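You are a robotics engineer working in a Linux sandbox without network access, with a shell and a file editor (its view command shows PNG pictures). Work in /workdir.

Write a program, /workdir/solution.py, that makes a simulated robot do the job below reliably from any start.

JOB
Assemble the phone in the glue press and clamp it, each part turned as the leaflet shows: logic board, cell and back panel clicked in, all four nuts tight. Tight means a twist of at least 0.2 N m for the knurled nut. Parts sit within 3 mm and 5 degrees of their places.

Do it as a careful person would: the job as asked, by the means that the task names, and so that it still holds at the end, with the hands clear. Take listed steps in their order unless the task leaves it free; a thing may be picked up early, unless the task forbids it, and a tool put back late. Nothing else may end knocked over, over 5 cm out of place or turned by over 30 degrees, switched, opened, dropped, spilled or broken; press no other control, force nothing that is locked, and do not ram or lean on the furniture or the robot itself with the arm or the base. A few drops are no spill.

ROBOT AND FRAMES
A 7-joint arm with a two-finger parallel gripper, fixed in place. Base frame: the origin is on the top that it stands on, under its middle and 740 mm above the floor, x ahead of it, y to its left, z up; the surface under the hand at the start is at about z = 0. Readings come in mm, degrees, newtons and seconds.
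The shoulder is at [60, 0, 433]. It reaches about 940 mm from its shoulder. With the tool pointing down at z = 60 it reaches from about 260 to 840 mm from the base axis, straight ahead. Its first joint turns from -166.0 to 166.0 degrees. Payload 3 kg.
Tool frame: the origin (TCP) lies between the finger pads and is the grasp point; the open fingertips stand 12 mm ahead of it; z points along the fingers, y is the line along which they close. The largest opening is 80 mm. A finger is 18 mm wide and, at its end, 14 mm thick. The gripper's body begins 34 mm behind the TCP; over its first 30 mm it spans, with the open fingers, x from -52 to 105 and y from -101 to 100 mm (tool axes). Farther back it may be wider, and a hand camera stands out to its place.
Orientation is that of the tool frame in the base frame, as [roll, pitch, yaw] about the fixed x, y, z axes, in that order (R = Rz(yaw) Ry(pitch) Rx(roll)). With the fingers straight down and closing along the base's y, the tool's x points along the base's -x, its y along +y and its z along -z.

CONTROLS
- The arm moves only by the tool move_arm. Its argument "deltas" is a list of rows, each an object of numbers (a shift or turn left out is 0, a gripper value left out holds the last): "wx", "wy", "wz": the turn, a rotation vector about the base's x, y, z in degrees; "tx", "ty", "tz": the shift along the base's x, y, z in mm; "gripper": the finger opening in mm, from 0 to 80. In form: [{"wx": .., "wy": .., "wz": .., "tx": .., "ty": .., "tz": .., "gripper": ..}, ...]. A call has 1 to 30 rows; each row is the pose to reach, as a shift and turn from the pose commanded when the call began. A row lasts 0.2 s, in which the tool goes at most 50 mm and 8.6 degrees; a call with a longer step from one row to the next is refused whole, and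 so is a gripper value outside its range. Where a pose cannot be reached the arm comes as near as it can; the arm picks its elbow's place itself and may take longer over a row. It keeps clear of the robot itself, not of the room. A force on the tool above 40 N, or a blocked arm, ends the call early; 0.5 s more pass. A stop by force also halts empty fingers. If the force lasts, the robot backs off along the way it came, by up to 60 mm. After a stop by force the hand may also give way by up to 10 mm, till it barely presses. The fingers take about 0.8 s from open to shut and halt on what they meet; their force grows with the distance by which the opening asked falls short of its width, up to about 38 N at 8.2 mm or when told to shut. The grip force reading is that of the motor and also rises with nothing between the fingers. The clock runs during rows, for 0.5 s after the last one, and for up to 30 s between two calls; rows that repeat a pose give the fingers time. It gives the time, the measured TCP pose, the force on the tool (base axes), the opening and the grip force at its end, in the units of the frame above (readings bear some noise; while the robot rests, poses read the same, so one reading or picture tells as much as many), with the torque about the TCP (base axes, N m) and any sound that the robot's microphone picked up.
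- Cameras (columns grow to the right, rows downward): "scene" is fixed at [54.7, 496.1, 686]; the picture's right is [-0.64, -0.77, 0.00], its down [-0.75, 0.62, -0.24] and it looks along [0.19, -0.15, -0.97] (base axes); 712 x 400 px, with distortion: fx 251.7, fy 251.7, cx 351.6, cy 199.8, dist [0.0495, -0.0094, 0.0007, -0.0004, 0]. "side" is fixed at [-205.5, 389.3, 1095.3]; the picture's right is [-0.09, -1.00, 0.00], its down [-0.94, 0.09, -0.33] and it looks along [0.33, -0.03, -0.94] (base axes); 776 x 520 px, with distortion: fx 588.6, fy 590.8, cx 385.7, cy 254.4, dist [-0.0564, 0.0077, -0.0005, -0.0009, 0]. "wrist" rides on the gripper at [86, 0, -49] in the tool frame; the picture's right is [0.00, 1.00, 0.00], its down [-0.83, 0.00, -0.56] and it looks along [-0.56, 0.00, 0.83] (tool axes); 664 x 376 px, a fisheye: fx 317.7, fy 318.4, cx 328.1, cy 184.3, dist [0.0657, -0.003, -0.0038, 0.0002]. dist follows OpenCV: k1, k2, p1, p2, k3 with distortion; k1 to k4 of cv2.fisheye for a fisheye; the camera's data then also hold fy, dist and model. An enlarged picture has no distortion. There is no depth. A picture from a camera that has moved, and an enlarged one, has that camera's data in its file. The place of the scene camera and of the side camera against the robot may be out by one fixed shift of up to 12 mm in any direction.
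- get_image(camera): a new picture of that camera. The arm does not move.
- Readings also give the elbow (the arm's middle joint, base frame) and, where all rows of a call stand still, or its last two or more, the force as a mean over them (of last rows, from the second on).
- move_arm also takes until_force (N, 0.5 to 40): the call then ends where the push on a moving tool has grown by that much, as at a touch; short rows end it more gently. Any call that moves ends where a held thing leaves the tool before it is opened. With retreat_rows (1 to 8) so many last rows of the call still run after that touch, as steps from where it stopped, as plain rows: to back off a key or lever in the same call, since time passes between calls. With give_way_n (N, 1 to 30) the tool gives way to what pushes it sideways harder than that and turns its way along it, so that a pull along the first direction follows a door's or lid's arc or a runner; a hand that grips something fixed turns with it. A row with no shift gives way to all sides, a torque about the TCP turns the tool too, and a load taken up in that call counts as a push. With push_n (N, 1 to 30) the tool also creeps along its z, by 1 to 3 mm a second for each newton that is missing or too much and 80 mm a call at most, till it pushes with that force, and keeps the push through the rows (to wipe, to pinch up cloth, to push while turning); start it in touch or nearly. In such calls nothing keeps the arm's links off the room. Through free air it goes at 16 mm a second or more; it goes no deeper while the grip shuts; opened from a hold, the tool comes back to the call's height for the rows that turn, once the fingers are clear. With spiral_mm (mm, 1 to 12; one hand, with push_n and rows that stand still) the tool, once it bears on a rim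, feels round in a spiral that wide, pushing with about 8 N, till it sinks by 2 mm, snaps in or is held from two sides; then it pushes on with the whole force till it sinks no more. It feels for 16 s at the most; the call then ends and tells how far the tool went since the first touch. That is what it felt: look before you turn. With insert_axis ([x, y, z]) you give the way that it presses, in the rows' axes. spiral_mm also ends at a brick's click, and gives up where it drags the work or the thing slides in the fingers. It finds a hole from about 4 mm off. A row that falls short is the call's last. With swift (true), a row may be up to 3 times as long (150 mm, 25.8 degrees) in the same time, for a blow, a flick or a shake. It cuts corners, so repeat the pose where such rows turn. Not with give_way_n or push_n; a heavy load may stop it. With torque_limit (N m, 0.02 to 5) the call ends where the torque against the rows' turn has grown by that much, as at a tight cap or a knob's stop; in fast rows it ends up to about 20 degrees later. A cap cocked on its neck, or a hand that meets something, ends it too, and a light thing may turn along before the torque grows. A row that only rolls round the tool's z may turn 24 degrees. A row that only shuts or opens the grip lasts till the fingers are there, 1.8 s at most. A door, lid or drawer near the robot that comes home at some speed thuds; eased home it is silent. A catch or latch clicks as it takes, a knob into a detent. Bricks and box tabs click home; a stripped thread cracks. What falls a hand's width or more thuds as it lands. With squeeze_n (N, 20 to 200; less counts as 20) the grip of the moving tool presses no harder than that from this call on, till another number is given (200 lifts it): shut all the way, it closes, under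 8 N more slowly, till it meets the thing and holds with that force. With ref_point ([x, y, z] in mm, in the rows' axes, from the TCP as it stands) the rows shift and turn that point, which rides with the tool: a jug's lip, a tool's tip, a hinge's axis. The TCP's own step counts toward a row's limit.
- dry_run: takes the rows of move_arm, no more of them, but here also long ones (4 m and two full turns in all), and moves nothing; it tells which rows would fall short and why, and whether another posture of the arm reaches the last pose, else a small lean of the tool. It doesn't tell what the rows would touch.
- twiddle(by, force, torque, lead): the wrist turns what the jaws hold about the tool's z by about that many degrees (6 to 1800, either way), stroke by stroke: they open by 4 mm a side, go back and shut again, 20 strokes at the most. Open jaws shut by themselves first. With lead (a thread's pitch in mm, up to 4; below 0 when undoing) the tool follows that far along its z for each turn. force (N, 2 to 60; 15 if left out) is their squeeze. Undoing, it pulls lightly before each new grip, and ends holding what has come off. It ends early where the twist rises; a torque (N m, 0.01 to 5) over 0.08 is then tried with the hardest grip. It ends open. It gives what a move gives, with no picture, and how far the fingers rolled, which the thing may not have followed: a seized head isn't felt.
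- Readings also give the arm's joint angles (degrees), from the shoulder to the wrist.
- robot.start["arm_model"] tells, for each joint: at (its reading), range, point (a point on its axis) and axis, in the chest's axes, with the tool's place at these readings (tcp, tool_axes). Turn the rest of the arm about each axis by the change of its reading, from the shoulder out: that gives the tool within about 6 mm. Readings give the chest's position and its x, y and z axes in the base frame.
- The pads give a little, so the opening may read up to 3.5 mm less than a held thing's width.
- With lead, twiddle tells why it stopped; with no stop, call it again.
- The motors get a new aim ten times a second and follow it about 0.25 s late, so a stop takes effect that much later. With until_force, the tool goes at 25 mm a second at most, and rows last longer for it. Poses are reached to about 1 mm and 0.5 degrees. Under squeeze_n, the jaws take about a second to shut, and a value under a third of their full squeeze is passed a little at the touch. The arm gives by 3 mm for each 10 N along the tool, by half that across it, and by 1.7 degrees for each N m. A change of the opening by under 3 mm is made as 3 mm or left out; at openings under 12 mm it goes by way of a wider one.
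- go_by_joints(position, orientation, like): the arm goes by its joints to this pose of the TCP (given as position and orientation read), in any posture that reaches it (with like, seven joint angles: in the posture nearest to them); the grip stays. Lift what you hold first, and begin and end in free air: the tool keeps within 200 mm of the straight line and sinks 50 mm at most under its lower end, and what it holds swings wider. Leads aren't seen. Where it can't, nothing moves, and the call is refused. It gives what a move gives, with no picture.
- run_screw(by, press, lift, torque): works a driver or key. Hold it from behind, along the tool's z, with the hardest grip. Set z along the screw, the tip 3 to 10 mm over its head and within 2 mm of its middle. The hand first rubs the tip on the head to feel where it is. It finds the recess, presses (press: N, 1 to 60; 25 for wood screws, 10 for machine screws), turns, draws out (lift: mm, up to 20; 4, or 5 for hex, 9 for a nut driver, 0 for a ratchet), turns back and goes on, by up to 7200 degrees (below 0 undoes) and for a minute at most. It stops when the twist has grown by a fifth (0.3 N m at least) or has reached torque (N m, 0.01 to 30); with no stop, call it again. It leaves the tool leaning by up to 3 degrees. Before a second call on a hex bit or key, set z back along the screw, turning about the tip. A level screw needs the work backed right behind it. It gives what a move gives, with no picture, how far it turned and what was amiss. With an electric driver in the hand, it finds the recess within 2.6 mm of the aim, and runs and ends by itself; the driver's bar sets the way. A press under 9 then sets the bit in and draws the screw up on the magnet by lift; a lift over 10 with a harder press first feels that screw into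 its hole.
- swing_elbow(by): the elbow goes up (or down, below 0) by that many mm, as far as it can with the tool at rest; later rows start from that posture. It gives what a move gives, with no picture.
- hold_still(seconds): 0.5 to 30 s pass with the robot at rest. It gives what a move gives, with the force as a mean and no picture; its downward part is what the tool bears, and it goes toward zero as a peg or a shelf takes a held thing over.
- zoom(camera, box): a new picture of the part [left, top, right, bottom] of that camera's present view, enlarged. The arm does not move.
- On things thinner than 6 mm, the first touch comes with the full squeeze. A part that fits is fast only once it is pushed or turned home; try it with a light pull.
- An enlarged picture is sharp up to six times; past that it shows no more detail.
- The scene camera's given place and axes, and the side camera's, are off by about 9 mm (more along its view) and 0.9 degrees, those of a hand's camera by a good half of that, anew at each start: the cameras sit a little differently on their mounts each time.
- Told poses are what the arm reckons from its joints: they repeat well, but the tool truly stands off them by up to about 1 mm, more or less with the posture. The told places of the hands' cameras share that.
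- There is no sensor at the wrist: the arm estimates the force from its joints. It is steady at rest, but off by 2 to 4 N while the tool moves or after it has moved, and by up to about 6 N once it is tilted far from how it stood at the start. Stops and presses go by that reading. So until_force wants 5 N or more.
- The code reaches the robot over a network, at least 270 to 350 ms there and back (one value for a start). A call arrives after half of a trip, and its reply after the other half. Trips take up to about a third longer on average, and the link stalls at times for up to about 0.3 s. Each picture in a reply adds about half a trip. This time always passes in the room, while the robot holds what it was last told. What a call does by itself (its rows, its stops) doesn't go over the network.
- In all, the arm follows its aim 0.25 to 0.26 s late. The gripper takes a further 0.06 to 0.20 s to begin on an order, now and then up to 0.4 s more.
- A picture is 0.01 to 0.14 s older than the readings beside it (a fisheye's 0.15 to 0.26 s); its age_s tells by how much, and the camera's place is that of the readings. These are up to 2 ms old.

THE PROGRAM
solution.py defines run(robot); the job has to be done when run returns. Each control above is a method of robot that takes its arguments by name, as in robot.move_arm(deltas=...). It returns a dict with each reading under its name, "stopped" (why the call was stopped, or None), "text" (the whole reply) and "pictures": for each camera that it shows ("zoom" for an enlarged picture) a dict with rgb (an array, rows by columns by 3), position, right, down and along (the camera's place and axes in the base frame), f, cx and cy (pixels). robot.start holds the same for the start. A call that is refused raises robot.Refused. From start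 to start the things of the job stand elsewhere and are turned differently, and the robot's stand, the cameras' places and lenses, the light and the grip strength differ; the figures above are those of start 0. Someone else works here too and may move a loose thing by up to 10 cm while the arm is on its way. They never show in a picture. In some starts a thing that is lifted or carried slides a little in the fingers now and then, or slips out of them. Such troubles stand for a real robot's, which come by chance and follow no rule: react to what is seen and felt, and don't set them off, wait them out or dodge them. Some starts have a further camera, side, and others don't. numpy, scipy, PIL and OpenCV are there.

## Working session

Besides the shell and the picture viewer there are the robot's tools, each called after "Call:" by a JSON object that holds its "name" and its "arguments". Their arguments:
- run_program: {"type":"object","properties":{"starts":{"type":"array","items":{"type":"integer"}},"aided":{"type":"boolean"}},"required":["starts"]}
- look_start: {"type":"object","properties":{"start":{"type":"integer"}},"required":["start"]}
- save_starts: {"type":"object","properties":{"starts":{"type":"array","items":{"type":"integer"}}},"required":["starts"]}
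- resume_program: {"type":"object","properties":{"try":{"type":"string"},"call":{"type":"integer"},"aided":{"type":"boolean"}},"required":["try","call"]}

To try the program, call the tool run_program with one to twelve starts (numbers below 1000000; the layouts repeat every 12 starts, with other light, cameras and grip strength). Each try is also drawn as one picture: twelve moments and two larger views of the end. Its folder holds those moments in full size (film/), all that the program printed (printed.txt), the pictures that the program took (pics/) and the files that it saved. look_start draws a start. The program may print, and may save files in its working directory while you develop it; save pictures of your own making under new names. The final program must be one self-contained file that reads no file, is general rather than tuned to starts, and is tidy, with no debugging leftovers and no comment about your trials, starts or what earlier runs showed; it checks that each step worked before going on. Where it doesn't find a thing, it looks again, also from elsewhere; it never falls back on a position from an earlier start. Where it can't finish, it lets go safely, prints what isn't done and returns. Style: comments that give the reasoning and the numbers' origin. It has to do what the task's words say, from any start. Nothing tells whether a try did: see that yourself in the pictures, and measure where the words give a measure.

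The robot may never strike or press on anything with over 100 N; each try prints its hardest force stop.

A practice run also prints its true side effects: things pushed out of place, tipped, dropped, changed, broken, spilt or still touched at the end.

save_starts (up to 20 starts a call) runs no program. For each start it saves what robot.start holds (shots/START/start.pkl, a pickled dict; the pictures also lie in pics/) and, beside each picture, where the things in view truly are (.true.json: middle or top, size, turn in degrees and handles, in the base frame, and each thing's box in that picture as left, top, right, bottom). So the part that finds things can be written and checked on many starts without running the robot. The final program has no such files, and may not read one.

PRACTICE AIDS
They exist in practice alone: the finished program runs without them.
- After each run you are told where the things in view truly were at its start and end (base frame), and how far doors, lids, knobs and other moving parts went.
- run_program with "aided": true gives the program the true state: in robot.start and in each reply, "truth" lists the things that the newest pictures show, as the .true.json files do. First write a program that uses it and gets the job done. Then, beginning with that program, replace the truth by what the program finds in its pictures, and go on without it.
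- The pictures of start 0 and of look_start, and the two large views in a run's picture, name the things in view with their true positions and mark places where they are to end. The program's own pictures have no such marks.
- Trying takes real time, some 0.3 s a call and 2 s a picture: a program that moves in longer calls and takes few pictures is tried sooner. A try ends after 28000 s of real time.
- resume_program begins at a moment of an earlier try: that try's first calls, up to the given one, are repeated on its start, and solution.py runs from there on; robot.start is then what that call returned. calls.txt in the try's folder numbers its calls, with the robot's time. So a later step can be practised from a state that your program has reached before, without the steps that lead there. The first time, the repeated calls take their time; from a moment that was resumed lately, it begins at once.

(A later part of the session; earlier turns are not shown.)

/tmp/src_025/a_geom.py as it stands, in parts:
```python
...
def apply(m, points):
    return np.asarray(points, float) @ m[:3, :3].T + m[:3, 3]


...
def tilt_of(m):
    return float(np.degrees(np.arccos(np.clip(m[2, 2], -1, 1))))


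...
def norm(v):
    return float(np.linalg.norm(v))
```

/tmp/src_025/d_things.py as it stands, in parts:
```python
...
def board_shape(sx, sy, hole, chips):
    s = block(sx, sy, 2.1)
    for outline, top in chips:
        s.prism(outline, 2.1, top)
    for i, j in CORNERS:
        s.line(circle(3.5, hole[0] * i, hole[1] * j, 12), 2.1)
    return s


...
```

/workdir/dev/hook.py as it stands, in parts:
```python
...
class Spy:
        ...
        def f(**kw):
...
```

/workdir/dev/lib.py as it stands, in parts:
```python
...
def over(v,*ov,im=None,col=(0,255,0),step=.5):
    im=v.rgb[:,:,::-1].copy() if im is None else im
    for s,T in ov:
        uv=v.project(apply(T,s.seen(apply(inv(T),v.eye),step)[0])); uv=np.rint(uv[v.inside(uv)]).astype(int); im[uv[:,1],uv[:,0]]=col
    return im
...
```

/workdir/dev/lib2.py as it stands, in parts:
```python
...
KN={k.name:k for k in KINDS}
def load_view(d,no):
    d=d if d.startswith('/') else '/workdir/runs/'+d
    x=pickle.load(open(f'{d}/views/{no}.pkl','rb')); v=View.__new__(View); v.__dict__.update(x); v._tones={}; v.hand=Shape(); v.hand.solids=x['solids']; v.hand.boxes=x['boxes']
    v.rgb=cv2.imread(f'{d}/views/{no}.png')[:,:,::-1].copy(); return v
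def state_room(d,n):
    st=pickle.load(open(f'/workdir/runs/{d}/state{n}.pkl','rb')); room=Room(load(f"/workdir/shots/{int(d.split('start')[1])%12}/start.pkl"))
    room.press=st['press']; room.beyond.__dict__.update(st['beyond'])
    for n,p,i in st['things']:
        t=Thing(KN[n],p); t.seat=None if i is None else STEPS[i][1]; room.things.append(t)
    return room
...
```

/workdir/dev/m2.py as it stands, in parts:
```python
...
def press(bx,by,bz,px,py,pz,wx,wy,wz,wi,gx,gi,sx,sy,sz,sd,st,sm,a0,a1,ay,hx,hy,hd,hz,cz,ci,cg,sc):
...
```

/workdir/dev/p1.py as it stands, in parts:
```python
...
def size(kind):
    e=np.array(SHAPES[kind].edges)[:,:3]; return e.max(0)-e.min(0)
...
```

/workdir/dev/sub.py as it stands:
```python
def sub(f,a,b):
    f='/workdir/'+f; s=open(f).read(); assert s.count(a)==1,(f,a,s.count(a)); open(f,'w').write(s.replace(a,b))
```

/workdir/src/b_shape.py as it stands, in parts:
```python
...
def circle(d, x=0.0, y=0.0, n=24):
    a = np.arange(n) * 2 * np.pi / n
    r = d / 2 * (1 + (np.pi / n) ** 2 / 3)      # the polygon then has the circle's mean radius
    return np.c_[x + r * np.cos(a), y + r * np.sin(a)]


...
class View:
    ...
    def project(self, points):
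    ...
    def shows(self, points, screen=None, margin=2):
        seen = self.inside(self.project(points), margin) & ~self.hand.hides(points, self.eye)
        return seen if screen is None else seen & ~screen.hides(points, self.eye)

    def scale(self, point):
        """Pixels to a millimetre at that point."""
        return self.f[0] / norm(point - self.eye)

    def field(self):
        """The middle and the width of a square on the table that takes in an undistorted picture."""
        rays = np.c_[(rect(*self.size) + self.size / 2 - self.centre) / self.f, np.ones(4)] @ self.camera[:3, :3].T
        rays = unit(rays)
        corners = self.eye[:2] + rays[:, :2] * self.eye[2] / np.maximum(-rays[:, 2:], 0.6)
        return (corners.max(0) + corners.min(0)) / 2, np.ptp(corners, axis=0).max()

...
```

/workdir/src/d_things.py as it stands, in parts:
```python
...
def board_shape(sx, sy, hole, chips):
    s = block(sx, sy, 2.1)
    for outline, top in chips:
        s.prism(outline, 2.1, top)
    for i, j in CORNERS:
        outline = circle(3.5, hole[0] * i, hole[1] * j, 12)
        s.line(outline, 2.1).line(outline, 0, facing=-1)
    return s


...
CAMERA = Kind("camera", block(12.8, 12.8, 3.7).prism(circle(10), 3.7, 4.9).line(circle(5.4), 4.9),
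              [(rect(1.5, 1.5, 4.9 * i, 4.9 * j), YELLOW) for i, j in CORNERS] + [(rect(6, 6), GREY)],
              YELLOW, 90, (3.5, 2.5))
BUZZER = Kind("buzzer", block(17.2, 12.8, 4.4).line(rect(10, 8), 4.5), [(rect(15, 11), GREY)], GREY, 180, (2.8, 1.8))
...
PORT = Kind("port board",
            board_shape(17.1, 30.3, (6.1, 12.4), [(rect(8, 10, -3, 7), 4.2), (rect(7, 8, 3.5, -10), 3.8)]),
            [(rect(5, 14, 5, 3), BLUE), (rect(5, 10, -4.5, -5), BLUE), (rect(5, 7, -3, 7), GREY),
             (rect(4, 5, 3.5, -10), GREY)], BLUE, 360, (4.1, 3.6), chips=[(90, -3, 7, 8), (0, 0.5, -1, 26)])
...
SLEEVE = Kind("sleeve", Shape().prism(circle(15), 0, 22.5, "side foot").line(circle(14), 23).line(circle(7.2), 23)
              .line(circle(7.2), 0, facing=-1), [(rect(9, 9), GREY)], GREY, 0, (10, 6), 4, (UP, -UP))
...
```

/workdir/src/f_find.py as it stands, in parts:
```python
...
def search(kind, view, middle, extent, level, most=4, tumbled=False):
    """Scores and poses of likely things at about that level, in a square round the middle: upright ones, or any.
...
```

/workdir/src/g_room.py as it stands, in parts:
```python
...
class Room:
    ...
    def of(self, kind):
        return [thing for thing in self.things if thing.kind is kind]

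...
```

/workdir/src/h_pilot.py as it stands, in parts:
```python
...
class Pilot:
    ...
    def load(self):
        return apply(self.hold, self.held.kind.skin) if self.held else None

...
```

Call:
{"name": "run_program", "arguments": {"starts": [1,2,4,8,13,22], "aided": true}}

```text
start 1: the program ran to its end; ended at 3659 s after 1911 calls; force stops 2, the hardest at 40 N; side effects: none; picture: runs/026_start1/film.png
truly, at the start (base frame, mm): phone chassis middle [682.0, 224.0, 20.0], turned -138.0 degrees; rear camera middle [611.0, 363.0, 18.0], turned -138.0 degrees; buzzer motor middle [567.0, 323.0, 18.0], turned -138.0 degrees; ringer speaker middle [648.0, 322.0, 18.0], turned -138.0 degrees; port board middle [607.0, 278.0, 18.0], turned -138.0 degrees; pressure plate middle [383.0, -114.0, 21.0], turned -135.0 degrees; clamp bar middle [324.0, 2.0, 21.0], turned -135.0 degrees; clamp bar middle [274.0, -48.0, 21.0], turned -135.0 degrees; stop sleeve middle [308.0, -391.0, 12.0], turned -63.0 degrees; stop sleeve middle [324.0, -354.0, 12.0], turned 73.0 degrees; stop sleeve middle [225.0, -216.0, 20.0], turned 83.0 degrees; stop sleeve middle [509.0, -56.0, 12.0], turned 39.0 degrees; logic board middle [667.0, 406.0, 18.0], turned -138.0 degrees; pouch cell middle [729.0, 448.0, 18.0], turned -138.0 degrees; back panel middle [801.0, 331.0, 17.0], turned -138.0 degrees; knurled nut middle [374.0, 216.0, 7.0], turned 47.0 degrees
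truly, at the end (base frame, mm): phone chassis middle [446.0, 120.0, 19.0], turned -135.0 degrees; rear camera middle [497.0, 143.0, 20.0], turned -135.0 degrees; buzzer motor middle [485.0, 130.0, 20.0], turned 44.0 degrees; ringer speaker middle [398.0, 95.0, 20.0], turned -135.0 degrees; port board middle [418.0, 76.0, 20.0], turned -135.0 degrees; pressure plate middle [447.0, 120.0, 31.0], turned -135.0 degrees; clamp bar middle [361.0, 1.0, 13.0], turned 29.0 degrees; clamp bar middle [474.0, 146.0, 41.0], turned -135.0 degrees; stop sleeve middle [506.0, 113.0, 24.0], turned 127.0 degrees; stop sleeve middle [254.0, -373.0, 12.0], turned 73.0 degrees; stop sleeve middle [452.0, 59.0, 24.0], turned -102.0 degrees; stop sleeve middle [480.0, 78.0, 24.0], turned 157.0 degrees; logic board middle [471.0, 155.0, 20.0], turned -135.0 degrees; pouch cell middle [440.0, 114.0, 20.0], turned -135.0 degrees; back panel middle [446.0, 120.0, 25.0], turned -135.0 degrees; knurled nut middle [460.0, 442.0, 13.0], turned 177.0 degrees
Done.

start 2: the program ran to its end; ended at 4051 s after 1993 calls; force stops 1, the hardest at 40 N; side effects: none; picture: runs/026_start2/film.png
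truly, at the start (base frame, mm): phone chassis middle [652.0, -318.0, 20.0], turned -174.0 degrees; rear camera middle [675.0, -165.0, 18.0], turned -174.0 degrees; buzzer motor middle [616.0, -171.0, 18.0], turned -174.0 degrees; ringer speaker middle [681.0, -219.0, 18.0], turned -174.0 degrees; port board middle [622.0, -231.0, 18.0], turned -174.0 degrees; pressure plate middle [240.0, -351.0, 21.0], turned 180.0 degrees; clamp bar middle [280.0, -228.0, 21.0], turned 180.0 degrees; clamp bar middle [210.0, -228.0, 21.0], turned 180.0 degrees; stop sleeve middle [391.0, -130.0, 12.0], turned 85.0 degrees; stop sleeve middle [113.0, -368.0, 20.0], turned 128.0 degrees; stop sleeve middle [384.0, -80.0, 12.0], turned 74.0 degrees; stop sleeve middle [193.0, -539.0, 12.0], turned -15.0 degrees; logic board middle [745.0, -162.0, 18.0], turned -174.0 degrees; pouch cell middle [821.0, -164.0, 18.0], turned -174.0 degrees; back panel middle [811.0, -301.0, 17.0], turned -174.0 degrees; knurled nut middle [211.0, -423.0, 7.0], turned 32.0 degrees
truly, at the end (base frame, mm): phone chassis middle [450.0, -231.0, 19.0], turned -180.0 degrees; rear camera middle [503.0, -250.0, 20.0], turned -180.0 degrees; buzzer motor middle [528.0, -270.0, 19.0], turned 84.0 degrees; ringer speaker middle [400.0, -215.0, 20.0], turned -180.0 degrees; port board middle [505.0, -179.0, 14.0], turned 168.0 degrees; pressure plate middle [428.0, -413.0, 5.0], turned -152.0 degrees; clamp bar middle [412.0, -232.0, 40.0], turned -180.0 degrees; clamp bar middle [488.0, -232.0, 42.0], turned 180.0 degrees; stop sleeve middle [412.0, -184.0, 24.0], turned 106.0 degrees; stop sleeve middle [487.0, -278.0, 24.0], turned -112.0 degrees; stop sleeve middle [487.0, -184.0, 24.0], turned 21.0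 degrees; stop sleeve middle [412.0, -279.0, 24.0], turned -10.0 degrees; logic board middle [493.0, -223.0, 20.0], turned -179.0 degrees; pouch cell middle [443.0, -231.0, 20.0], turned -180.0 degrees; back panel middle [450.0, -231.0, 24.0], turned -180.0 degrees; knurled nut middle [488.0, -278.0, 58.0], turned 48.0 degrees
Done.

start 4: the program ran to its end; ended at 4244 s after 2002 calls; force stops 1, the hardest at 40 N; side effects: gp pad on the floor; picture: runs/026_start4/film.png
truly, at the start (base frame, mm): phone chassis middle [657.0, -341.0, 20.0], turned -159.0 degrees; rear camera middle [641.0, -186.0, 18.0], turned -159.0 degrees; buzzer motor middle [585.0, -207.0, 18.0], turned -159.0 degrees; ringer speaker middle [660.0, -237.0, 18.0], turned -159.0 degrees; port board middle [606.0, -263.0, 18.0], turned -159.0 degrees; pressure plate middle [161.0, -348.0, 21.0], turned 180.0 degrees; clamp bar middle [202.0, -226.0, 21.0], turned 180.0 degrees; clamp bar middle [132.0, -225.0, 21.0], turned 180.0 degrees; stop sleeve middle [274.0, -124.0, 12.0], turned 56.0 degrees; stop sleeve middle [169.0, -425.0, 12.0], turned -84.0 degrees; stop sleeve middle [413.0, -364.0, 12.0], turned -153.0 degrees; stop sleeve middle [342.0, -418.0, 12.0], turned -36.0 degrees; logic board middle [708.0, -166.0, 18.0], turned -159.0 degrees; pouch cell middle [782.0, -149.0, 18.0], turned -159.0 degrees; back panel middle [806.0, -284.0, 17.0], turned -159.0 degrees; knurled nut middle [213.0, -74.0, 7.0], turned 2.0 degrees
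truly, at the end (base frame, mm): phone chassis middle [400.0, -231.0, 19.0], turned -180.0 degrees; rear camera middle [453.0, -251.0, 20.0], turned -180.0 degrees; buzzer motor middle [435.0, -251.0, 20.0], turned 180.0 degrees; ringer speaker middle [350.0, -215.0, 20.0], turned 180.0 degrees; port board middle [349.0, -243.0, 20.0], turned -180.0 degrees; pressure plate middle [796.0, 847.0, -711.0], turned 84.0 degrees; clamp bar middle [770.0, -87.0, 10.0], turned -52.0 degrees; clamp bar middle [438.0, -231.0, 40.0], turned 180.0 degrees; stop sleeve middle [363.0, -184.0, 24.0], turned -2.0 degrees; stop sleeve middle [438.0, -185.0, 24.0], turned 17.0 degrees; stop sleeve middle [439.0, -278.0, 24.0], turned -39.0 degrees; stop sleeve middle [343.0, -445.0, 8.0], turned -13.0 degrees; logic board middle [443.0, -223.0, 20.0], turned -180.0 degrees; pouch cell middle [392.0, -231.0, 20.0], turned -180.0 degrees; back panel middle [400.0, -231.0, 24.0], turned -180.0 degrees; knurled nut middle [136.0, -40.0, 13.0], turned 160.0 degrees
Done.

start 8: the program ran to its end; ended at 487 s after 219 calls; force stops 0; side effects: gp camera is still touched; picture: runs/026_start8/film.png
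truly, at the start (base frame, mm): phone chassis middle [371.0, 118.0, 20.0], turned -80.0 degrees; rear camera middle [216.0, 133.0, 18.0], turned -80.0 degrees; buzzer motor middle [226.0, 73.0, 18.0], turned -80.0 degrees; ringer speaker middle [271.0, 142.0, 18.0], turned -80.0 degrees; port board middle [285.0, 83.0, 18.0], turned -80.0 degrees; pressure plate middle [241.0, -304.0, 21.0], turned -95.0 degrees; clamp bar middle [122.0, -254.0, 21.0], turned -95.0 degrees; clamp bar middle [116.0, -323.0, 21.0], turned -95.0 degrees; stop sleeve middle [404.0, -514.0, 12.0], turned -70.0 degrees; stop sleeve middle [412.0, -65.0, 12.0], turned -33.0 degrees; stop sleeve middle [497.0, -519.0, 12.0], turned 47.0 degrees; stop sleeve middle [239.0, -388.0, 20.0], turned -140.0 degrees; logic board middle [210.0, 202.0, 18.0], turned -80.0 degrees; pouch cell middle [207.0, 278.0, 18.0], turned -80.0 degrees; back panel middle [344.0, 276.0, 17.0], turned -80.0 degrees; knurled nut middle [318.0, -543.0, 7.0], turned 177.0 degrees
truly, at the end (base frame, mm): phone chassis middle [385.0, -54.0, 4.0], turned -92.0 degrees; rear camera middle [251.0, -47.0, 69.0], turned -90.0 degrees; buzzer motor middle [226.0, 73.0, 18.0], turned -80.0 degrees; ringer speaker middle [271.0, 142.0, 18.0], turned -80.0 degrees; port board middle [285.0, 83.0, 18.0], turned -80.0 degrees; pressure plate middle [241.0, -304.0, 21.0], turned -95.0 degrees; clamp bar middle [122.0, -254.0, 21.0], turned -95.0 degrees; clamp bar middle [116.0, -323.0, 21.0], turned -95.0 degrees; stop sleeve middle [404.0, -514.0, 12.0], turned -70.0 degrees; stop sleeve middle [438.0, -77.0, 12.0], turned -47.0 degrees; stop sleeve middle [497.0, -519.0, 12.0], turned 47.0 degrees; stop sleeve middle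 [239.0, -388.0, 20.0], turned -140.0 degrees; logic board middle [210.0, 202.0, 18.0], turned -80.0 degrees; pouch cell middle [207.0, 278.0, 18.0], turned -80.0 degrees; back panel middle [344.0, 276.0, 17.0], turned -80.0 degrees; knurled nut middle [318.0, -543.0, 7.0], turned 177.0 degrees
    elif not hands.put(seat):
             ~~~~~~~~~^^^^^^
  File "solution.py", line 2184, in new
    try: r=old(*a,**k)
           ~~~^^^^^^^^
  File "solution.py", line 1882, in put
    if not self.scout.measure_press(views + [pilot.look(spot, 170)], inside):
           ~~~~~~~~~~~~~~~~~~~~~~~~^^^^^^^^^^^^^^^^^^^^^^^^^^^^^^^^^^^^^^^^^
  File "solution.py", line 2184, in new
    try: r=old(*a,**k)
           ~~~^^^^^^^^
  File "solution.py", line 1683, in measure_press
    chassis = room.of(CHASSIS)[0] if inside else None
              ~~~~~~~~~~~~~~~~^^^
IndexError: list index out of range

start 13: the program ran to its end; ended at 4171 s after 1779 calls; force stops 1, the hardest at 40 N; side effects: none; picture: runs/026_start13/film.png
truly, at the start (base frame, mm): phone chassis middle [682.0, 224.0, 20.0], turned -138.0 degrees; rear camera middle [611.0, 363.0, 18.0], turned -138.0 degrees; buzzer motor middle [567.0, 323.0, 18.0], turned -138.0 degrees; ringer speaker middle [648.0, 322.0, 18.0], turned -138.0 degrees; port board middle [607.0, 278.0, 18.0], turned -138.0 degrees; pressure plate middle [383.0, -114.0, 21.0], turned -135.0 degrees; clamp bar middle [324.0, 2.0, 21.0], turned -135.0 degrees; clamp bar middle [274.0, -48.0, 21.0], turned -135.0 degrees; stop sleeve middle [308.0, -391.0, 12.0], turned -63.0 degrees; stop sleeve middle [324.0, -354.0, 12.0], turned 73.0 degrees; stop sleeve middle [225.0, -216.0, 20.0], turned 83.0 degrees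; stop sleeve middle [509.0, -56.0, 12.0], turned 39.0 degrees; logic board middle [667.0, 406.0, 18.0], turned -138.0 degrees; pouch cell middle [729.0, 448.0, 18.0], turned -138.0 degrees; back panel middle [801.0, 331.0, 17.0], turned -138.0 degrees; knurled nut middle [374.0, 216.0, 7.0], turned 47.0 degrees
truly, at the end (base frame, mm): 
solution.py:2188: UserWarning: Gimbal lock detected. Setting third angle to zero since it is not possible to uniquely determine all angles.
  said=post and post(r,*a,**k)
Done.

start 22: the program ran to its end; ended at 3878 s after 1639 calls; force stops 0; side effects: none; picture: runs/026_start22/film.png
truly, at the start (base frame, mm): phone chassis middle [646.0, -262.0, 20.0], turned 177.0 degrees; rear camera middle [692.0, -114.0, 18.0], turned 177.0 degrees; buzzer motor middle [633.0, -112.0, 18.0], turned 177.0 degrees; ringer speaker middle [690.0, -169.0, 18.0], turned 177.0 degrees; port board middle [630.0, -171.0, 18.0], turned 177.0 degrees; pressure plate middle [200.0, -338.0, 21.0], turned 178.0 degrees; clamp bar middle [244.0, -216.0, 21.0], turned 178.0 degrees; clamp bar middle [174.0, -214.0, 21.0], turned 178.0 degrees; stop sleeve middle [342.0, -329.0, 12.0], turned 112.0 degrees; stop sleeve middle [337.0, -286.0, 12.0], turned 37.0 degrees; stop sleeve middle [379.0, -377.0, 12.0], turned 62.0 degrees; stop sleeve middle [133.0, -195.0, 20.0], turned 44.0 degrees; logic board middle [762.0, -123.0, 18.0], turned 177.0 degrees; pouch cell middle [837.0, -136.0, 18.0], turned 177.0 degrees; back panel middle [805.0, -270.0, 17.0], turned 177.0 degrees; knurled nut middle [295.0, -81.0, 7.0], turned -39.0 degrees
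truly, at the end (base frame, mm): phone chassis middle [450.0, -231.0, 19.0], turned -180.0 degrees; rear camera middle [541.0, 39.0, 7.0], turned -90.0 degrees; buzzer motor middle [542.0, -20.0, 7.0], turned 92.0 degrees; ringer speaker middle [399.0, -215.0, 20.0], turned 0.0 degrees; port board middle [399.0, -242.0, 20.0], turned -179.0 degrees; pressure plate middle [449.0, -231.0, 30.0], turned 180.0 degrees; clamp bar middle [488.0, -230.0, 40.0], turned 180.0 degrees; clamp bar middle [412.0, -230.0, 40.0], turned 180.0 degrees; stop sleeve middle [412.0, -278.0, 24.0], turned 118.0 degrees; stop sleeve middle [488.0, -184.0, 24.0], turned -116.0 degrees; stop sleeve middle [488.0, -277.0, 24.0], turned 104.0 degrees; stop sleeve middle [413.0, -184.0, 24.0], turned 34.0 degrees; logic board middle [616.0, 10.0, 2.0], turned 0.0 degrees; pouch cell middle [442.0, -231.0, 20.0], turned 180.0 degrees; back panel middle [449.0, -231.0, 24.0], turned -180.0 degrees; knurled nut middle [488.0, -184.0, 58.0], turned -92.0 degrees
solution.py:2188: UserWarning: Gimbal lock detected. Setting third angle to zero since it is not possible to uniquely determine all angles.
  said=post and post(r,*a,**k)
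Done.
```

```bash
cd /workdir; cat > dev/dsum.py <<'E'
"""one line per drop: python3 dev/dsum.py 026"""
import sys,glob,re
for d in sorted(glob.glob(f'/workdir/runs/{sys.argv[1]}*')):
    print('#',d.split('/')[-1]); line=''
    ab={'it is not where it was seen':'N','it had to be dragged clear':'D','it has to be taken another way':'A','the fingers met something beside it':'M','the fingers did not shut on it':'S','no way was found to take it':'W','it does not lie in its seat':'L','it has slipped out of the fingers':'slip','SLIP':'','FLIPPED':'','it does not go into its seat':'J','it does not go home':'H','no free route was found':'R','the hand has no room there':'room','no place was found to put it down':'P'}
    for l in open(d+'/log.txt'):
        b=l[12:].strip()
        if b.startswith('## DROPPED'):
            m=re.match(r'## DROPPED (\w+).*press \[(.*?)\].* t (\d+) y \S+ (\d+)',b)
            line+=f"{m[4]} {m[1]} ({','.join(x.strip('.') for x in m[2].split())}) t{m[3]}: " if m else b
        elif b.startswith('trouble:'): line+=ab.get(b[9:],b[9:40])+' ' if ab.get(b[9:])!='' else ''
        elif b.startswith('!! WRONG'): line+='wrong '
        elif b.startswith('!! SEEK'): line+='SEEKFAIL '
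        elif b.startswith('!! GAVE'): line+='GAVEUP '
        elif 'force' in b and b.startswith('! m') : line+='40N '
        elif b.startswith('== done'):
            if len(sys.argv)<3 or line.split(':')[-1].strip(): print(' ',line or b[8:18])
            line=''
    if line: print('  ..',line)
E
python3 dev/dsum.py 026
```

```text
# 026_start1
  chassis in
  92 camera (-52,20,23) t27: N wrong N wrong N SEEKFAIL GAVEUP 
  145 buzzer (-117,6,2) t0: A 
  213 speaker (-166,-45,6) t36: 40N 
  266 port (-93,-43,13) t0: N 
  320 logic (-214,75,15) t17: 
  375 cell (-298,2,16) t11: 
  433 back (-302,99,16) t0: J J J J J J J GAVEUP 
  1212 pressure (-60,7,35) t0: 
  1266 sleeve (10,52,24) t0: 
  S N N wrong 1354 sleeve (142,111,20) t0: wrong N wrong N N wrong N GAVEUP 
  N wrong N N wrong N wrong N N N wrong N GAVEUP 
  wrong N wrong N N N 1526 sleeve (109,128,8) t90: 
  1580 bar (138,26,18) t90: 
  N D M M 40N D M M D GAVEUP 
  1730 nut (-17,-120,7) t0: wrong 
  1775 nut (-17,-120,7) t0: wrong 
  1825 nut (-180,12,14) t180: 
  1879 nut (-237,-219,13) t90: N N N SEEKFAIL GAVEUP 
# 026_start13
  chassis in
  85 camera (-136,-244,2) t180: A N A 
  205 buzzer (-120,-241,7) t90: A 
  339 speaker (-120,-240,10) t90: N wrong N A 40N 
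  487 port (-136,-247,2) t180: A A A A A S N GAVEUP 
  655 logic (-138,-244,2) t180: N A A A D A A GAVEUP 
  N wrong N wrong N wrong N wrong N wrong N wrong D wrong S GAVEUP 
  957 back (544,127,1) t180: A room room room room room room GAVEUP 
  P A 
  1155 sleeve (-119,-181,8) t90: 
  1204 sleeve (480,269,7) t90: 
  1256 sleeve (511,270,7) t90: 
  1321 sleeve (-133,-183,8) t90: 
  P 
  P 
  1497 nut (-18,-119,7) t0: wrong 
  1549 nut (-18,-119,7) t0: wrong N wrong 
  1630 nut (-17,-119,7) t0: wrong N wrong 
  N wrong N wrong N wrong N wrong N wrong N wrong N wrong N GAVEUP 
# 026_start2
  53 chassis (-0,0,19) t0: 
  83 camera (-2,101,2) t0: 
  136 buzzer (-78,39,19) t90: wrong N wrong N wrong S N wrong D wrong N wrong W GAVEUP 
  287 speaker (-19,63,14) t0: 40N 
  340 port (-53,-52,14) t180: N SEEKFAIL GAVEUP 
  372 logic (-43,19,27) t24: N 
  435 cell (2,-94,9) t11: 
  496 back (-22,-6,27) t4: 
  563 pressure (2,127,13) t163: N D D D D D D GAVEUP 
  R 643 sleeve (206,194,8) t90: 
  692 sleeve (38,-47,24) t0: J J J J J J J GAVEUP 
  N N wrong N N wrong 1522 sleeve (-37,47,24) t0: wrong N 
  D D wrong 1655 sleeve (-37,47,24) t0: wrong N wrong N wrong D 
  1737 bar (5,-68,20) t15: the press was not found 
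  1794 bar (-38,1,42) t6: 
  1844 nut (239,192,7) t0: wrong 
  slip wrong N wrong 1923 nut (-38,47,58) t0: wrong A wrong N wrong N SEEKFAIL GAVEUP 
  SEEKFAIL GAVEUP 
  SEEKFAIL GAVEUP 
# 026_start22
  chassis in
  93 camera (-104,-270,2) t180: D N wrong A wrong N wrong N SEEKFAIL GAVEUP 
  197 buzzer (-93,-210,7) t90: wrong N wrong N wrong N wrong D wrong D wrong N wrong D GAVEUP 
  324 speaker (-150,-240,10) t90: W W D A L A 
  542 port (-150,-240,15) t90: A N wrong N 
  684 logic (-168,-240,2) t180: N SEEKFAIL GAVEUP 
  723 cell (-35,-270,2) t180: A N 
  P A 
  P A 
  961 sleeve (-117,-239,8) t90: 
  1014 sleeve (-93,-151,7) t90: 
  1068 sleeve (-31,-268,7) t90: 
  1124 sleeve (-61,-180,8) t90: 
  P 
  P 
  1315 nut (154,-151,7) t0: wrong 
  1370 nut (-30,-269,13) t90: wrong 
  1429 nut (-30,-268,13) t90: wrong N wrong N wrong N wrong A 
  N wrong 1561 nut (-38,-46,59) t0: wrong A wrong 
# 026_start4
  chassis in
  88 camera (-54,20,20) t0: N 
  128 buzzer (-39,86,2) t0: 
  174 speaker (-117,-50,9) t90: A 
  299 port (-111,80,2) t0: 
  370 logic (-46,80,9) t20: S N 40N S 
  461 cell (-245,48,15) t8: 
  525 back (-14,-1,28) t3: J J J 
  926 pressure (-21,147,5) t180: P P P P slip wrong N wrong N GAVEUP 
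  1111 sleeve (2,121,12) t0: N 
  1164 sleeve (-39,47,24) t0: wrong N N wrong 
  W N N wrong N 1307 sleeve (-40,46,24) t0: 
  N N wrong N N wrong N wrong N wrong N wrong M GAVEUP 
  1439 bar (57,65,24) t19: 
  1492 bar (-1,59,25) t78: W W D N wrong P P P GAVEUP 
  1693 nut (186,-157,7) t0: wrong N wrong slip wrong 
  1771 nut (187,-157,7) t0: wrong 
  1818 nut (264,-190,13) t90: wrong N wrong N wrong N wrong N wrong N wrong N wrong N GAVEUP 
  wrong N wrong N wrong N wrong N wrong N wrong 1976 nut (264,-190,13) t90: wrong N wrong N GAVEUP 
# 026_start8
  79 chassis (-46,154,4) t0: D D D D D D D GAVEUP 
  .. 145 camera (-164,78,10) t0: A 
```

```bash
cd /workdir
cat >> dev/lib2.py <<'E'
import re
def drops(run):
    """(dir, view number, kind, centre, tilt, yaw) of each drop"""
    out=[]
    for d in sorted(glob.glob(f'/workdir/runs/{run}*')):
        for l in open(d+'/log.txt'):
            m=re.search(r'## DROPPED (.*) from \[(.*?)\] press.*TRUE \[(.*?)\] t (\d+) y (\S+) (\d+)',l)
            if m: out.append((d.split('/')[-1],int(m[6]),KN[m[1]],np.array(eval(m[3])),int(m[4]),float(m[5]),np.array(m[2].split(),float)))
    return out
def crop(v,p,mm,w=220,im=None):
    uv=v.project(np.array(p,float)); r=mm/2*v.scale(np.array(p,float))
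    M=np.array([[w/2/r,0,w/2-uv[0]*w/2/r],[0,w/2/r,w/2-uv[1]*w/2/r]])
    return cv2.warpAffine(v.rgb[:,:,::-1].copy() if im is None else im,M,(w,w),flags=cv2.INTER_AREA)
def sheet(ims,labels,c=6):
    for im,t in zip(ims,labels): cv2.putText(im,t,(3,14),0,.45,(0,255,255),1)
    ims=ims+[ims[0]*0]*(-len(ims)%c); cv2.imwrite('/workdir/v/a.png',np.vstack([np.hstack(ims[i:i+c]) for i in range(0,len(ims),c)]))
def viewnos(d): return sorted(int(f.split('/')[-1][:-4]) for f in glob.glob(f'/workdir/runs/{d}/views/*.pkl'))
E
python3 - <<'E'
exec(open('dev/lib2.py').read())
ims=[];lab=[]
for d,no,k,c,t,y,_ in drops('026'):
    if t>60 or k is CAMERA and t>20:
        best=None
        for n in [n for n in viewnos(d) if no<=n<no+14]:
            v=load_view(d,n)
            if v.shows(c[None],None,30)[0] and (best is None or v.scale(c)>best[0]+.5): best=(v.scale(c),n,v)
        if k is SLEEVE and sum('slee' in l for l in lab)>2 or best is None: continue
        ims.append(crop(best[2],c,2.4*k.radius+16)); lab.append(f'{d[9:]}:{best[1]} {k.name[:4]} t{t}')
sheet(ims,lab)
E
```

```text
(no output)
```

View /workdir/v/a.png

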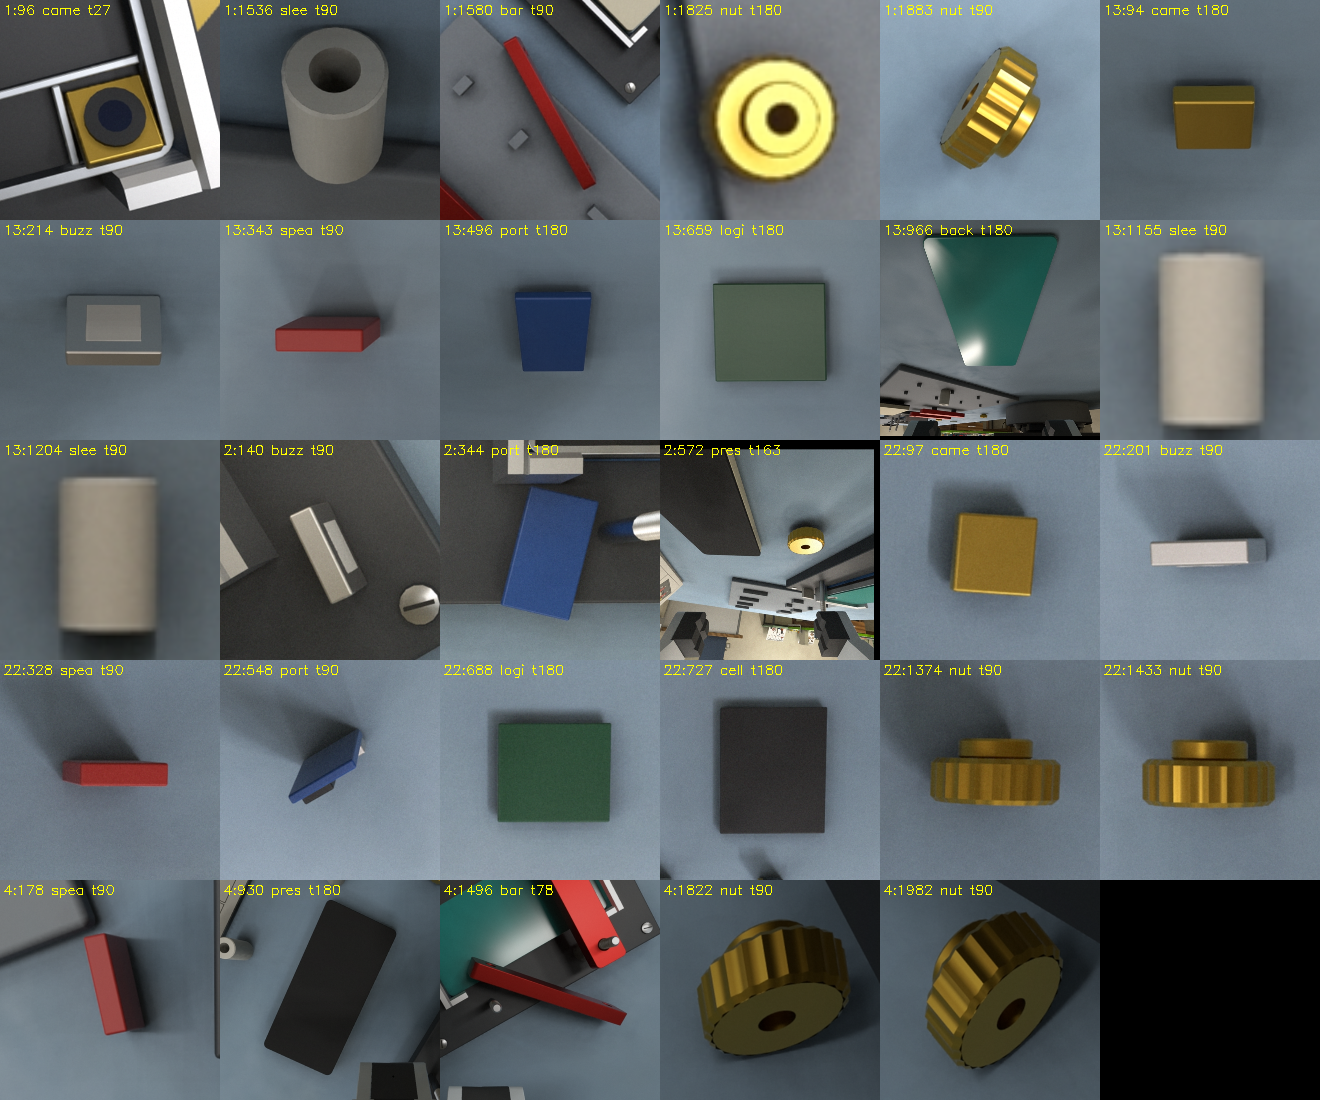

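```bash
cd /workdir; python3 - <<'E'
exec(open('dev/sub.py').read())
sub('src/d_things.py','''        outline = circle(3.5, hole[0] * i, hole[1] * j, 12)
        s.line(outline, 2.1).line(outline, 0, facing=-1)
''','''        s.line(circle(3.5, hole[0] * i, hole[1] * j, 12), 2.1)
''')
E
cat > dev/t12.py <<'E'
# search stage only, cached
exec(open('/workdir/dev/lib2.py').read())
part=int(sys.argv[1]); out={}
for i,(d,no,k,c,t,y,near) in enumerate(drops('026')):
    if i%2!=part: continue
    room=state_room(d,no); v=load_view(d,no); t0=time.time()
    hits=[h for level in (16,) for h in search(k,v,*v.field(),level,12,True)]
    hits=[(s,p) for s,p in hits if all(norm((apply(p,k.middle)-th.middle)[:2])>.6*min(k.size[:2]) for th in room.of(k))]
    out[d,no]=hits
    rank=[j for j,(s,p) in enumerate(hits) if norm(v.project(apply(p,k.middle))-v.project(c))/v.scale(c)<max(5,k.radius/3)]
    print(d[9:],no,k.name[:4],'t',t,'rank',rank[:1],*([round(hits[rank[0]][0],2),round(tilt_of(hits[rank[0]][1]))] if rank else []),'top',[round(h[0],2) for h in hits[:3]],f'{time.time()-t0:.0f}s',flush=True)
pickle.dump(out,open(f'/tmp/hits{part}.pkl','wb'))
E
export OMP_NUM_THREADS=1; python3 dev/t12.py 0 > /tmp/o0 2>&1 & python3 dev/t12.py 1 > /tmp/o1 2>&1; wait; cat /tmp/o0 /tmp/o1 | sort -k3,3 -s | tr -d '[],' | awk '{printf "%s | ", $0; if (NR%2==0) print ""}'
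```

```text
1 433 back t 0 rank 0 0.59 155 top 0.59 0.42 0.38 1s | 2 496 back t 4 rank 0 0.59 155 top 0.59 0.47 0.47 1s | 
4 525 back t 3 rank 0 0.59 155 top 0.59 0.54 0.46 1s | 13 957 back t 180 rank 0 0.74 155 top 0.74 0.42 0.39 1s | 
2 1737 bar t 15 rank 0 0.76 25 top 0.76 0.61 0.58 0s | 4 1492 bar t 78 rank 0 0.71 48 top 0.71 0.61 0.59 0s | 
1 1580 bar t 90 rank 0 0.78 48 top 0.78 0.7 0.68 1s | 2 1794 bar t 6 rank 3 0.58 48 top 0.77 0.61 0.6 1s | 
4 1439 bar t 19 rank 0 0.71 25 top 0.71 0.6 0.59 0s | 1 145 buzz t 0 rank 1 0.57 155 top 0.59 0.57 0.56 24s | 
13 205 buzz t 90 rank 0 0.49 70 top 0.49 0.45 0.44 26s | 2 136 buzz t 90 rank  top 0.58 0.5 0.5 28s | 
22 197 buzz t 90 rank 4 0.47 70 top 0.53 0.51 0.5 17s | 4 128 buzz t 0 rank 0 0.67 0 top 0.67 0.63 0.53 29s | 
1 92 came t 27 rank 0 0.7 25 top 0.7 0.44 0.43 4s | 13 85 came t 180 rank 0 0.54 25 top 0.54 0.41 0.4 7s | 
2 83 came t 0 rank 0 0.71 25 top 0.71 0.58 0.56 6s | 22 93 came t 180 rank 0 0.51 155 top 0.51 0.42 0.4 4s | 
4 88 came t 0 rank 0 0.71 25 top 0.71 0.45 0.44 2s | 8 145 came t 0 rank 0 0.7 25 top 0.7 0.49 0.48 4s | 
1 375 cell t 11 rank 0 0.68 25 top 0.68 0.55 0.53 4s | 2 435 cell t 11 rank 0 0.7 25 top 0.7 0.64 0.54 4s | 
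22 723 cell t 180 rank 0 0.71 155 top 0.71 0.58 0.51 5s | 4 461 cell t 8 rank 0 0.7 25 top 0.7 0.61 0.58 8s | 
2 53 chas t 0 rank 0 0.55 25 top 0.55 0.49 0.48 4s | 8 79 chas t 0 rank 0 0.61 25 top 0.61 0.43 0.43 2s | 
1 320 logi t 17 rank 0 0.65 25 top 0.65 0.42 0.34 4s | 13 655 logi t 180 rank 0 0.48 155 top 0.48 0.35 0.34 1s | 
2 372 logi t 24 rank 0 0.52 25 top 0.52 0.4 0.38 1s | 22 684 logi t 180 rank 0 0.49 155 top 0.49 0.36 0.36 2s | 
4 370 logi t 20 rank 0 0.6 25 top 0.6 0.34 0.33 2s | 1 1730 nut t 0 rank  top 0.84 0.4 0.38 3s | 
1 1825 nut t 180 rank 0 0.91 155 top 0.91 0.43 0.42 3s | 13 1497 nut t 0 rank  top 0.6 0.27 0.26 6s | 
13 1630 nut t 0 rank  top 0.88 0.28 0.27 4s | 2 1844 nut t 0 rank  top 0.88 0.85 0.54 7s | 
22 1315 nut t 0 rank  top 0.55 0.48 0.27 5s | 22 1429 nut t 90 rank 1 0.66 135 top 0.89 0.66 0.48 4s | 
4 1771 nut t 0 rank  top 0.8 0.28 0.25 1s | 4 1976 nut t 90 rank  top 0.57 0.48 0.48 3s | 
1 1775 nut t 0 rank  top 0.8 0.48 0.37 6s | 1 1879 nut t 90 rank 0 0.54 135 top 0.54 0.31 0.27 2s | 
13 1549 nut t 0 rank  top 0.59 0.29 0.28 3s | 2 1923 nut t 0 rank  top 0.42 0.42 0.32 3s | 
22 1370 nut t 90 rank 1 0.57 135 top 0.61 0.57 0.48 5s | 22 1561 nut t 0 rank  top 0.9 0.48 0.35 4s | 
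4 1693 nut t 0 rank  top 0.88 0.58 0.54 3s | 4 1818 nut t 90 rank  top 0.62 0.38 0.37 2s | 
1 266 port t 0 rank 3 0.31 25 top 0.45 0.39 0.32 35s | 13 487 port t 180 rank 0 0.5 155 top 0.5 0.38 0.37 3s | 
2 340 port t 180 rank 0 0.51 155 top 0.51 0.38 0.37 1s | 22 542 port t 90 rank 3 0.21 135 top 0.32 0.24 0.23 17s | 
4 299 port t 0 rank 3 0.31 25 top 0.43 0.35 0.35 25s | 1 1212 pres t 0 rank 0 0.81 155 top 0.81 0.65 0.62 1s | 
2 563 pres t 163 rank 0 0.85 155 top 0.85 0.61 0.6 2s | 4 926 pres t 180 rank 0 0.92 180 top 0.92 0.6 0.6 2s | 
1 1266 slee t 0 rank 0 0.81 0 top 0.81 0.71 0.68 2s | 1 1526 slee t 90 rank 4 0.68 70 top 0.78 0.7 0.7 4s | 
13 1155 slee t 90 rank 0 0.71 70 top 0.71 0.51 0.48 5s | 13 1256 slee t 90 rank 0 0.65 70 top 0.65 0.46 0.39 3s | 
2 643 slee t 90 rank 5 0.56 70 top 0.61 0.58 0.57 3s | 2 1522 slee t 0 rank  top 0.67 0.6 0.56 7s | 
22 961 slee t 90 rank 1 0.69 70 top 0.7 0.69 0.65 3s | 22 1068 slee t 90 rank 0 0.71 70 top 0.71 0.68 0.66 4s | 
4 1111 slee t 0 rank 8 0.63 25 top 0.86 0.82 0.73 4s | 4 1307 slee t 0 rank  top 0.72 0.68 0.66 2s | 
1 1354 slee t 0 rank 1 0.78 0 top 0.79 0.78 0.72 3s | 13 1204 slee t 90 rank 0 0.66 70 top 0.66 0.66 0.65 4s | 
13 1321 slee t 90 rank 1 0.63 70 top 0.64 0.63 0.52 5s | 2 692 slee t 0 rank 0 0.66 25 top 0.66 0.66 0.62 5s | 
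2 1655 slee t 0 rank  top 0.66 0.56 0.53 7s | 22 1014 slee t 90 rank 1 0.68 70 top 0.7 0.68 0.59 4s | 
22 1124 slee t 90 rank 0 0.66 70 top 0.66 0.5 0.49 7s | 4 1164 slee t 0 rank  top 0.81 0.73 0.71 7s | 
1 213 spea t 36 rank 0 0.73 25 top 0.73 0.4 0.39 5s | 13 339 spea t 90 rank 0 0.47 70 top 0.47 0.27 0.23 1s | 
2 287 spea t 0 rank 0 0.72 25 top 0.72 0.5 0.47 8s | 22 324 spea t 90 rank 0 0.45 70 top 0.45 0.34 0.25 1s | 
4 174 spea t 90 rank 0 0.53 70 top 0.53 0.35 0.3 3s | 
```

```bash
cd /workdir; python3 - <<'E'
exec(open('dev/lib2.py').read())
H={**pickle.load(open('/tmp/hits0.pkl','rb')),**pickle.load(open('/tmp/hits1.pkl','rb'))}
ims=[];lab=[]
for d,no,k,c,t,y,_ in drops('026'):
    if k in(SLEEVE,BUZZER,PORT):
        v=load_view(d,no); n=0
        for s,p in H[d,no][:4]:
            if norm(v.project(apply(p,k.middle))-v.project(c))/v.scale(c)<6: break
            if n<2: ims.append(crop(v,apply(p,k.middle),60,130,over(v,(k.shape,p),step=1.5))); lab.append(f'{d[9:]}:{no} {k.name[:2]} {s:.2f}'); n+=1
sheet(ims,lab,10)
E
```

```text
(no output)
```

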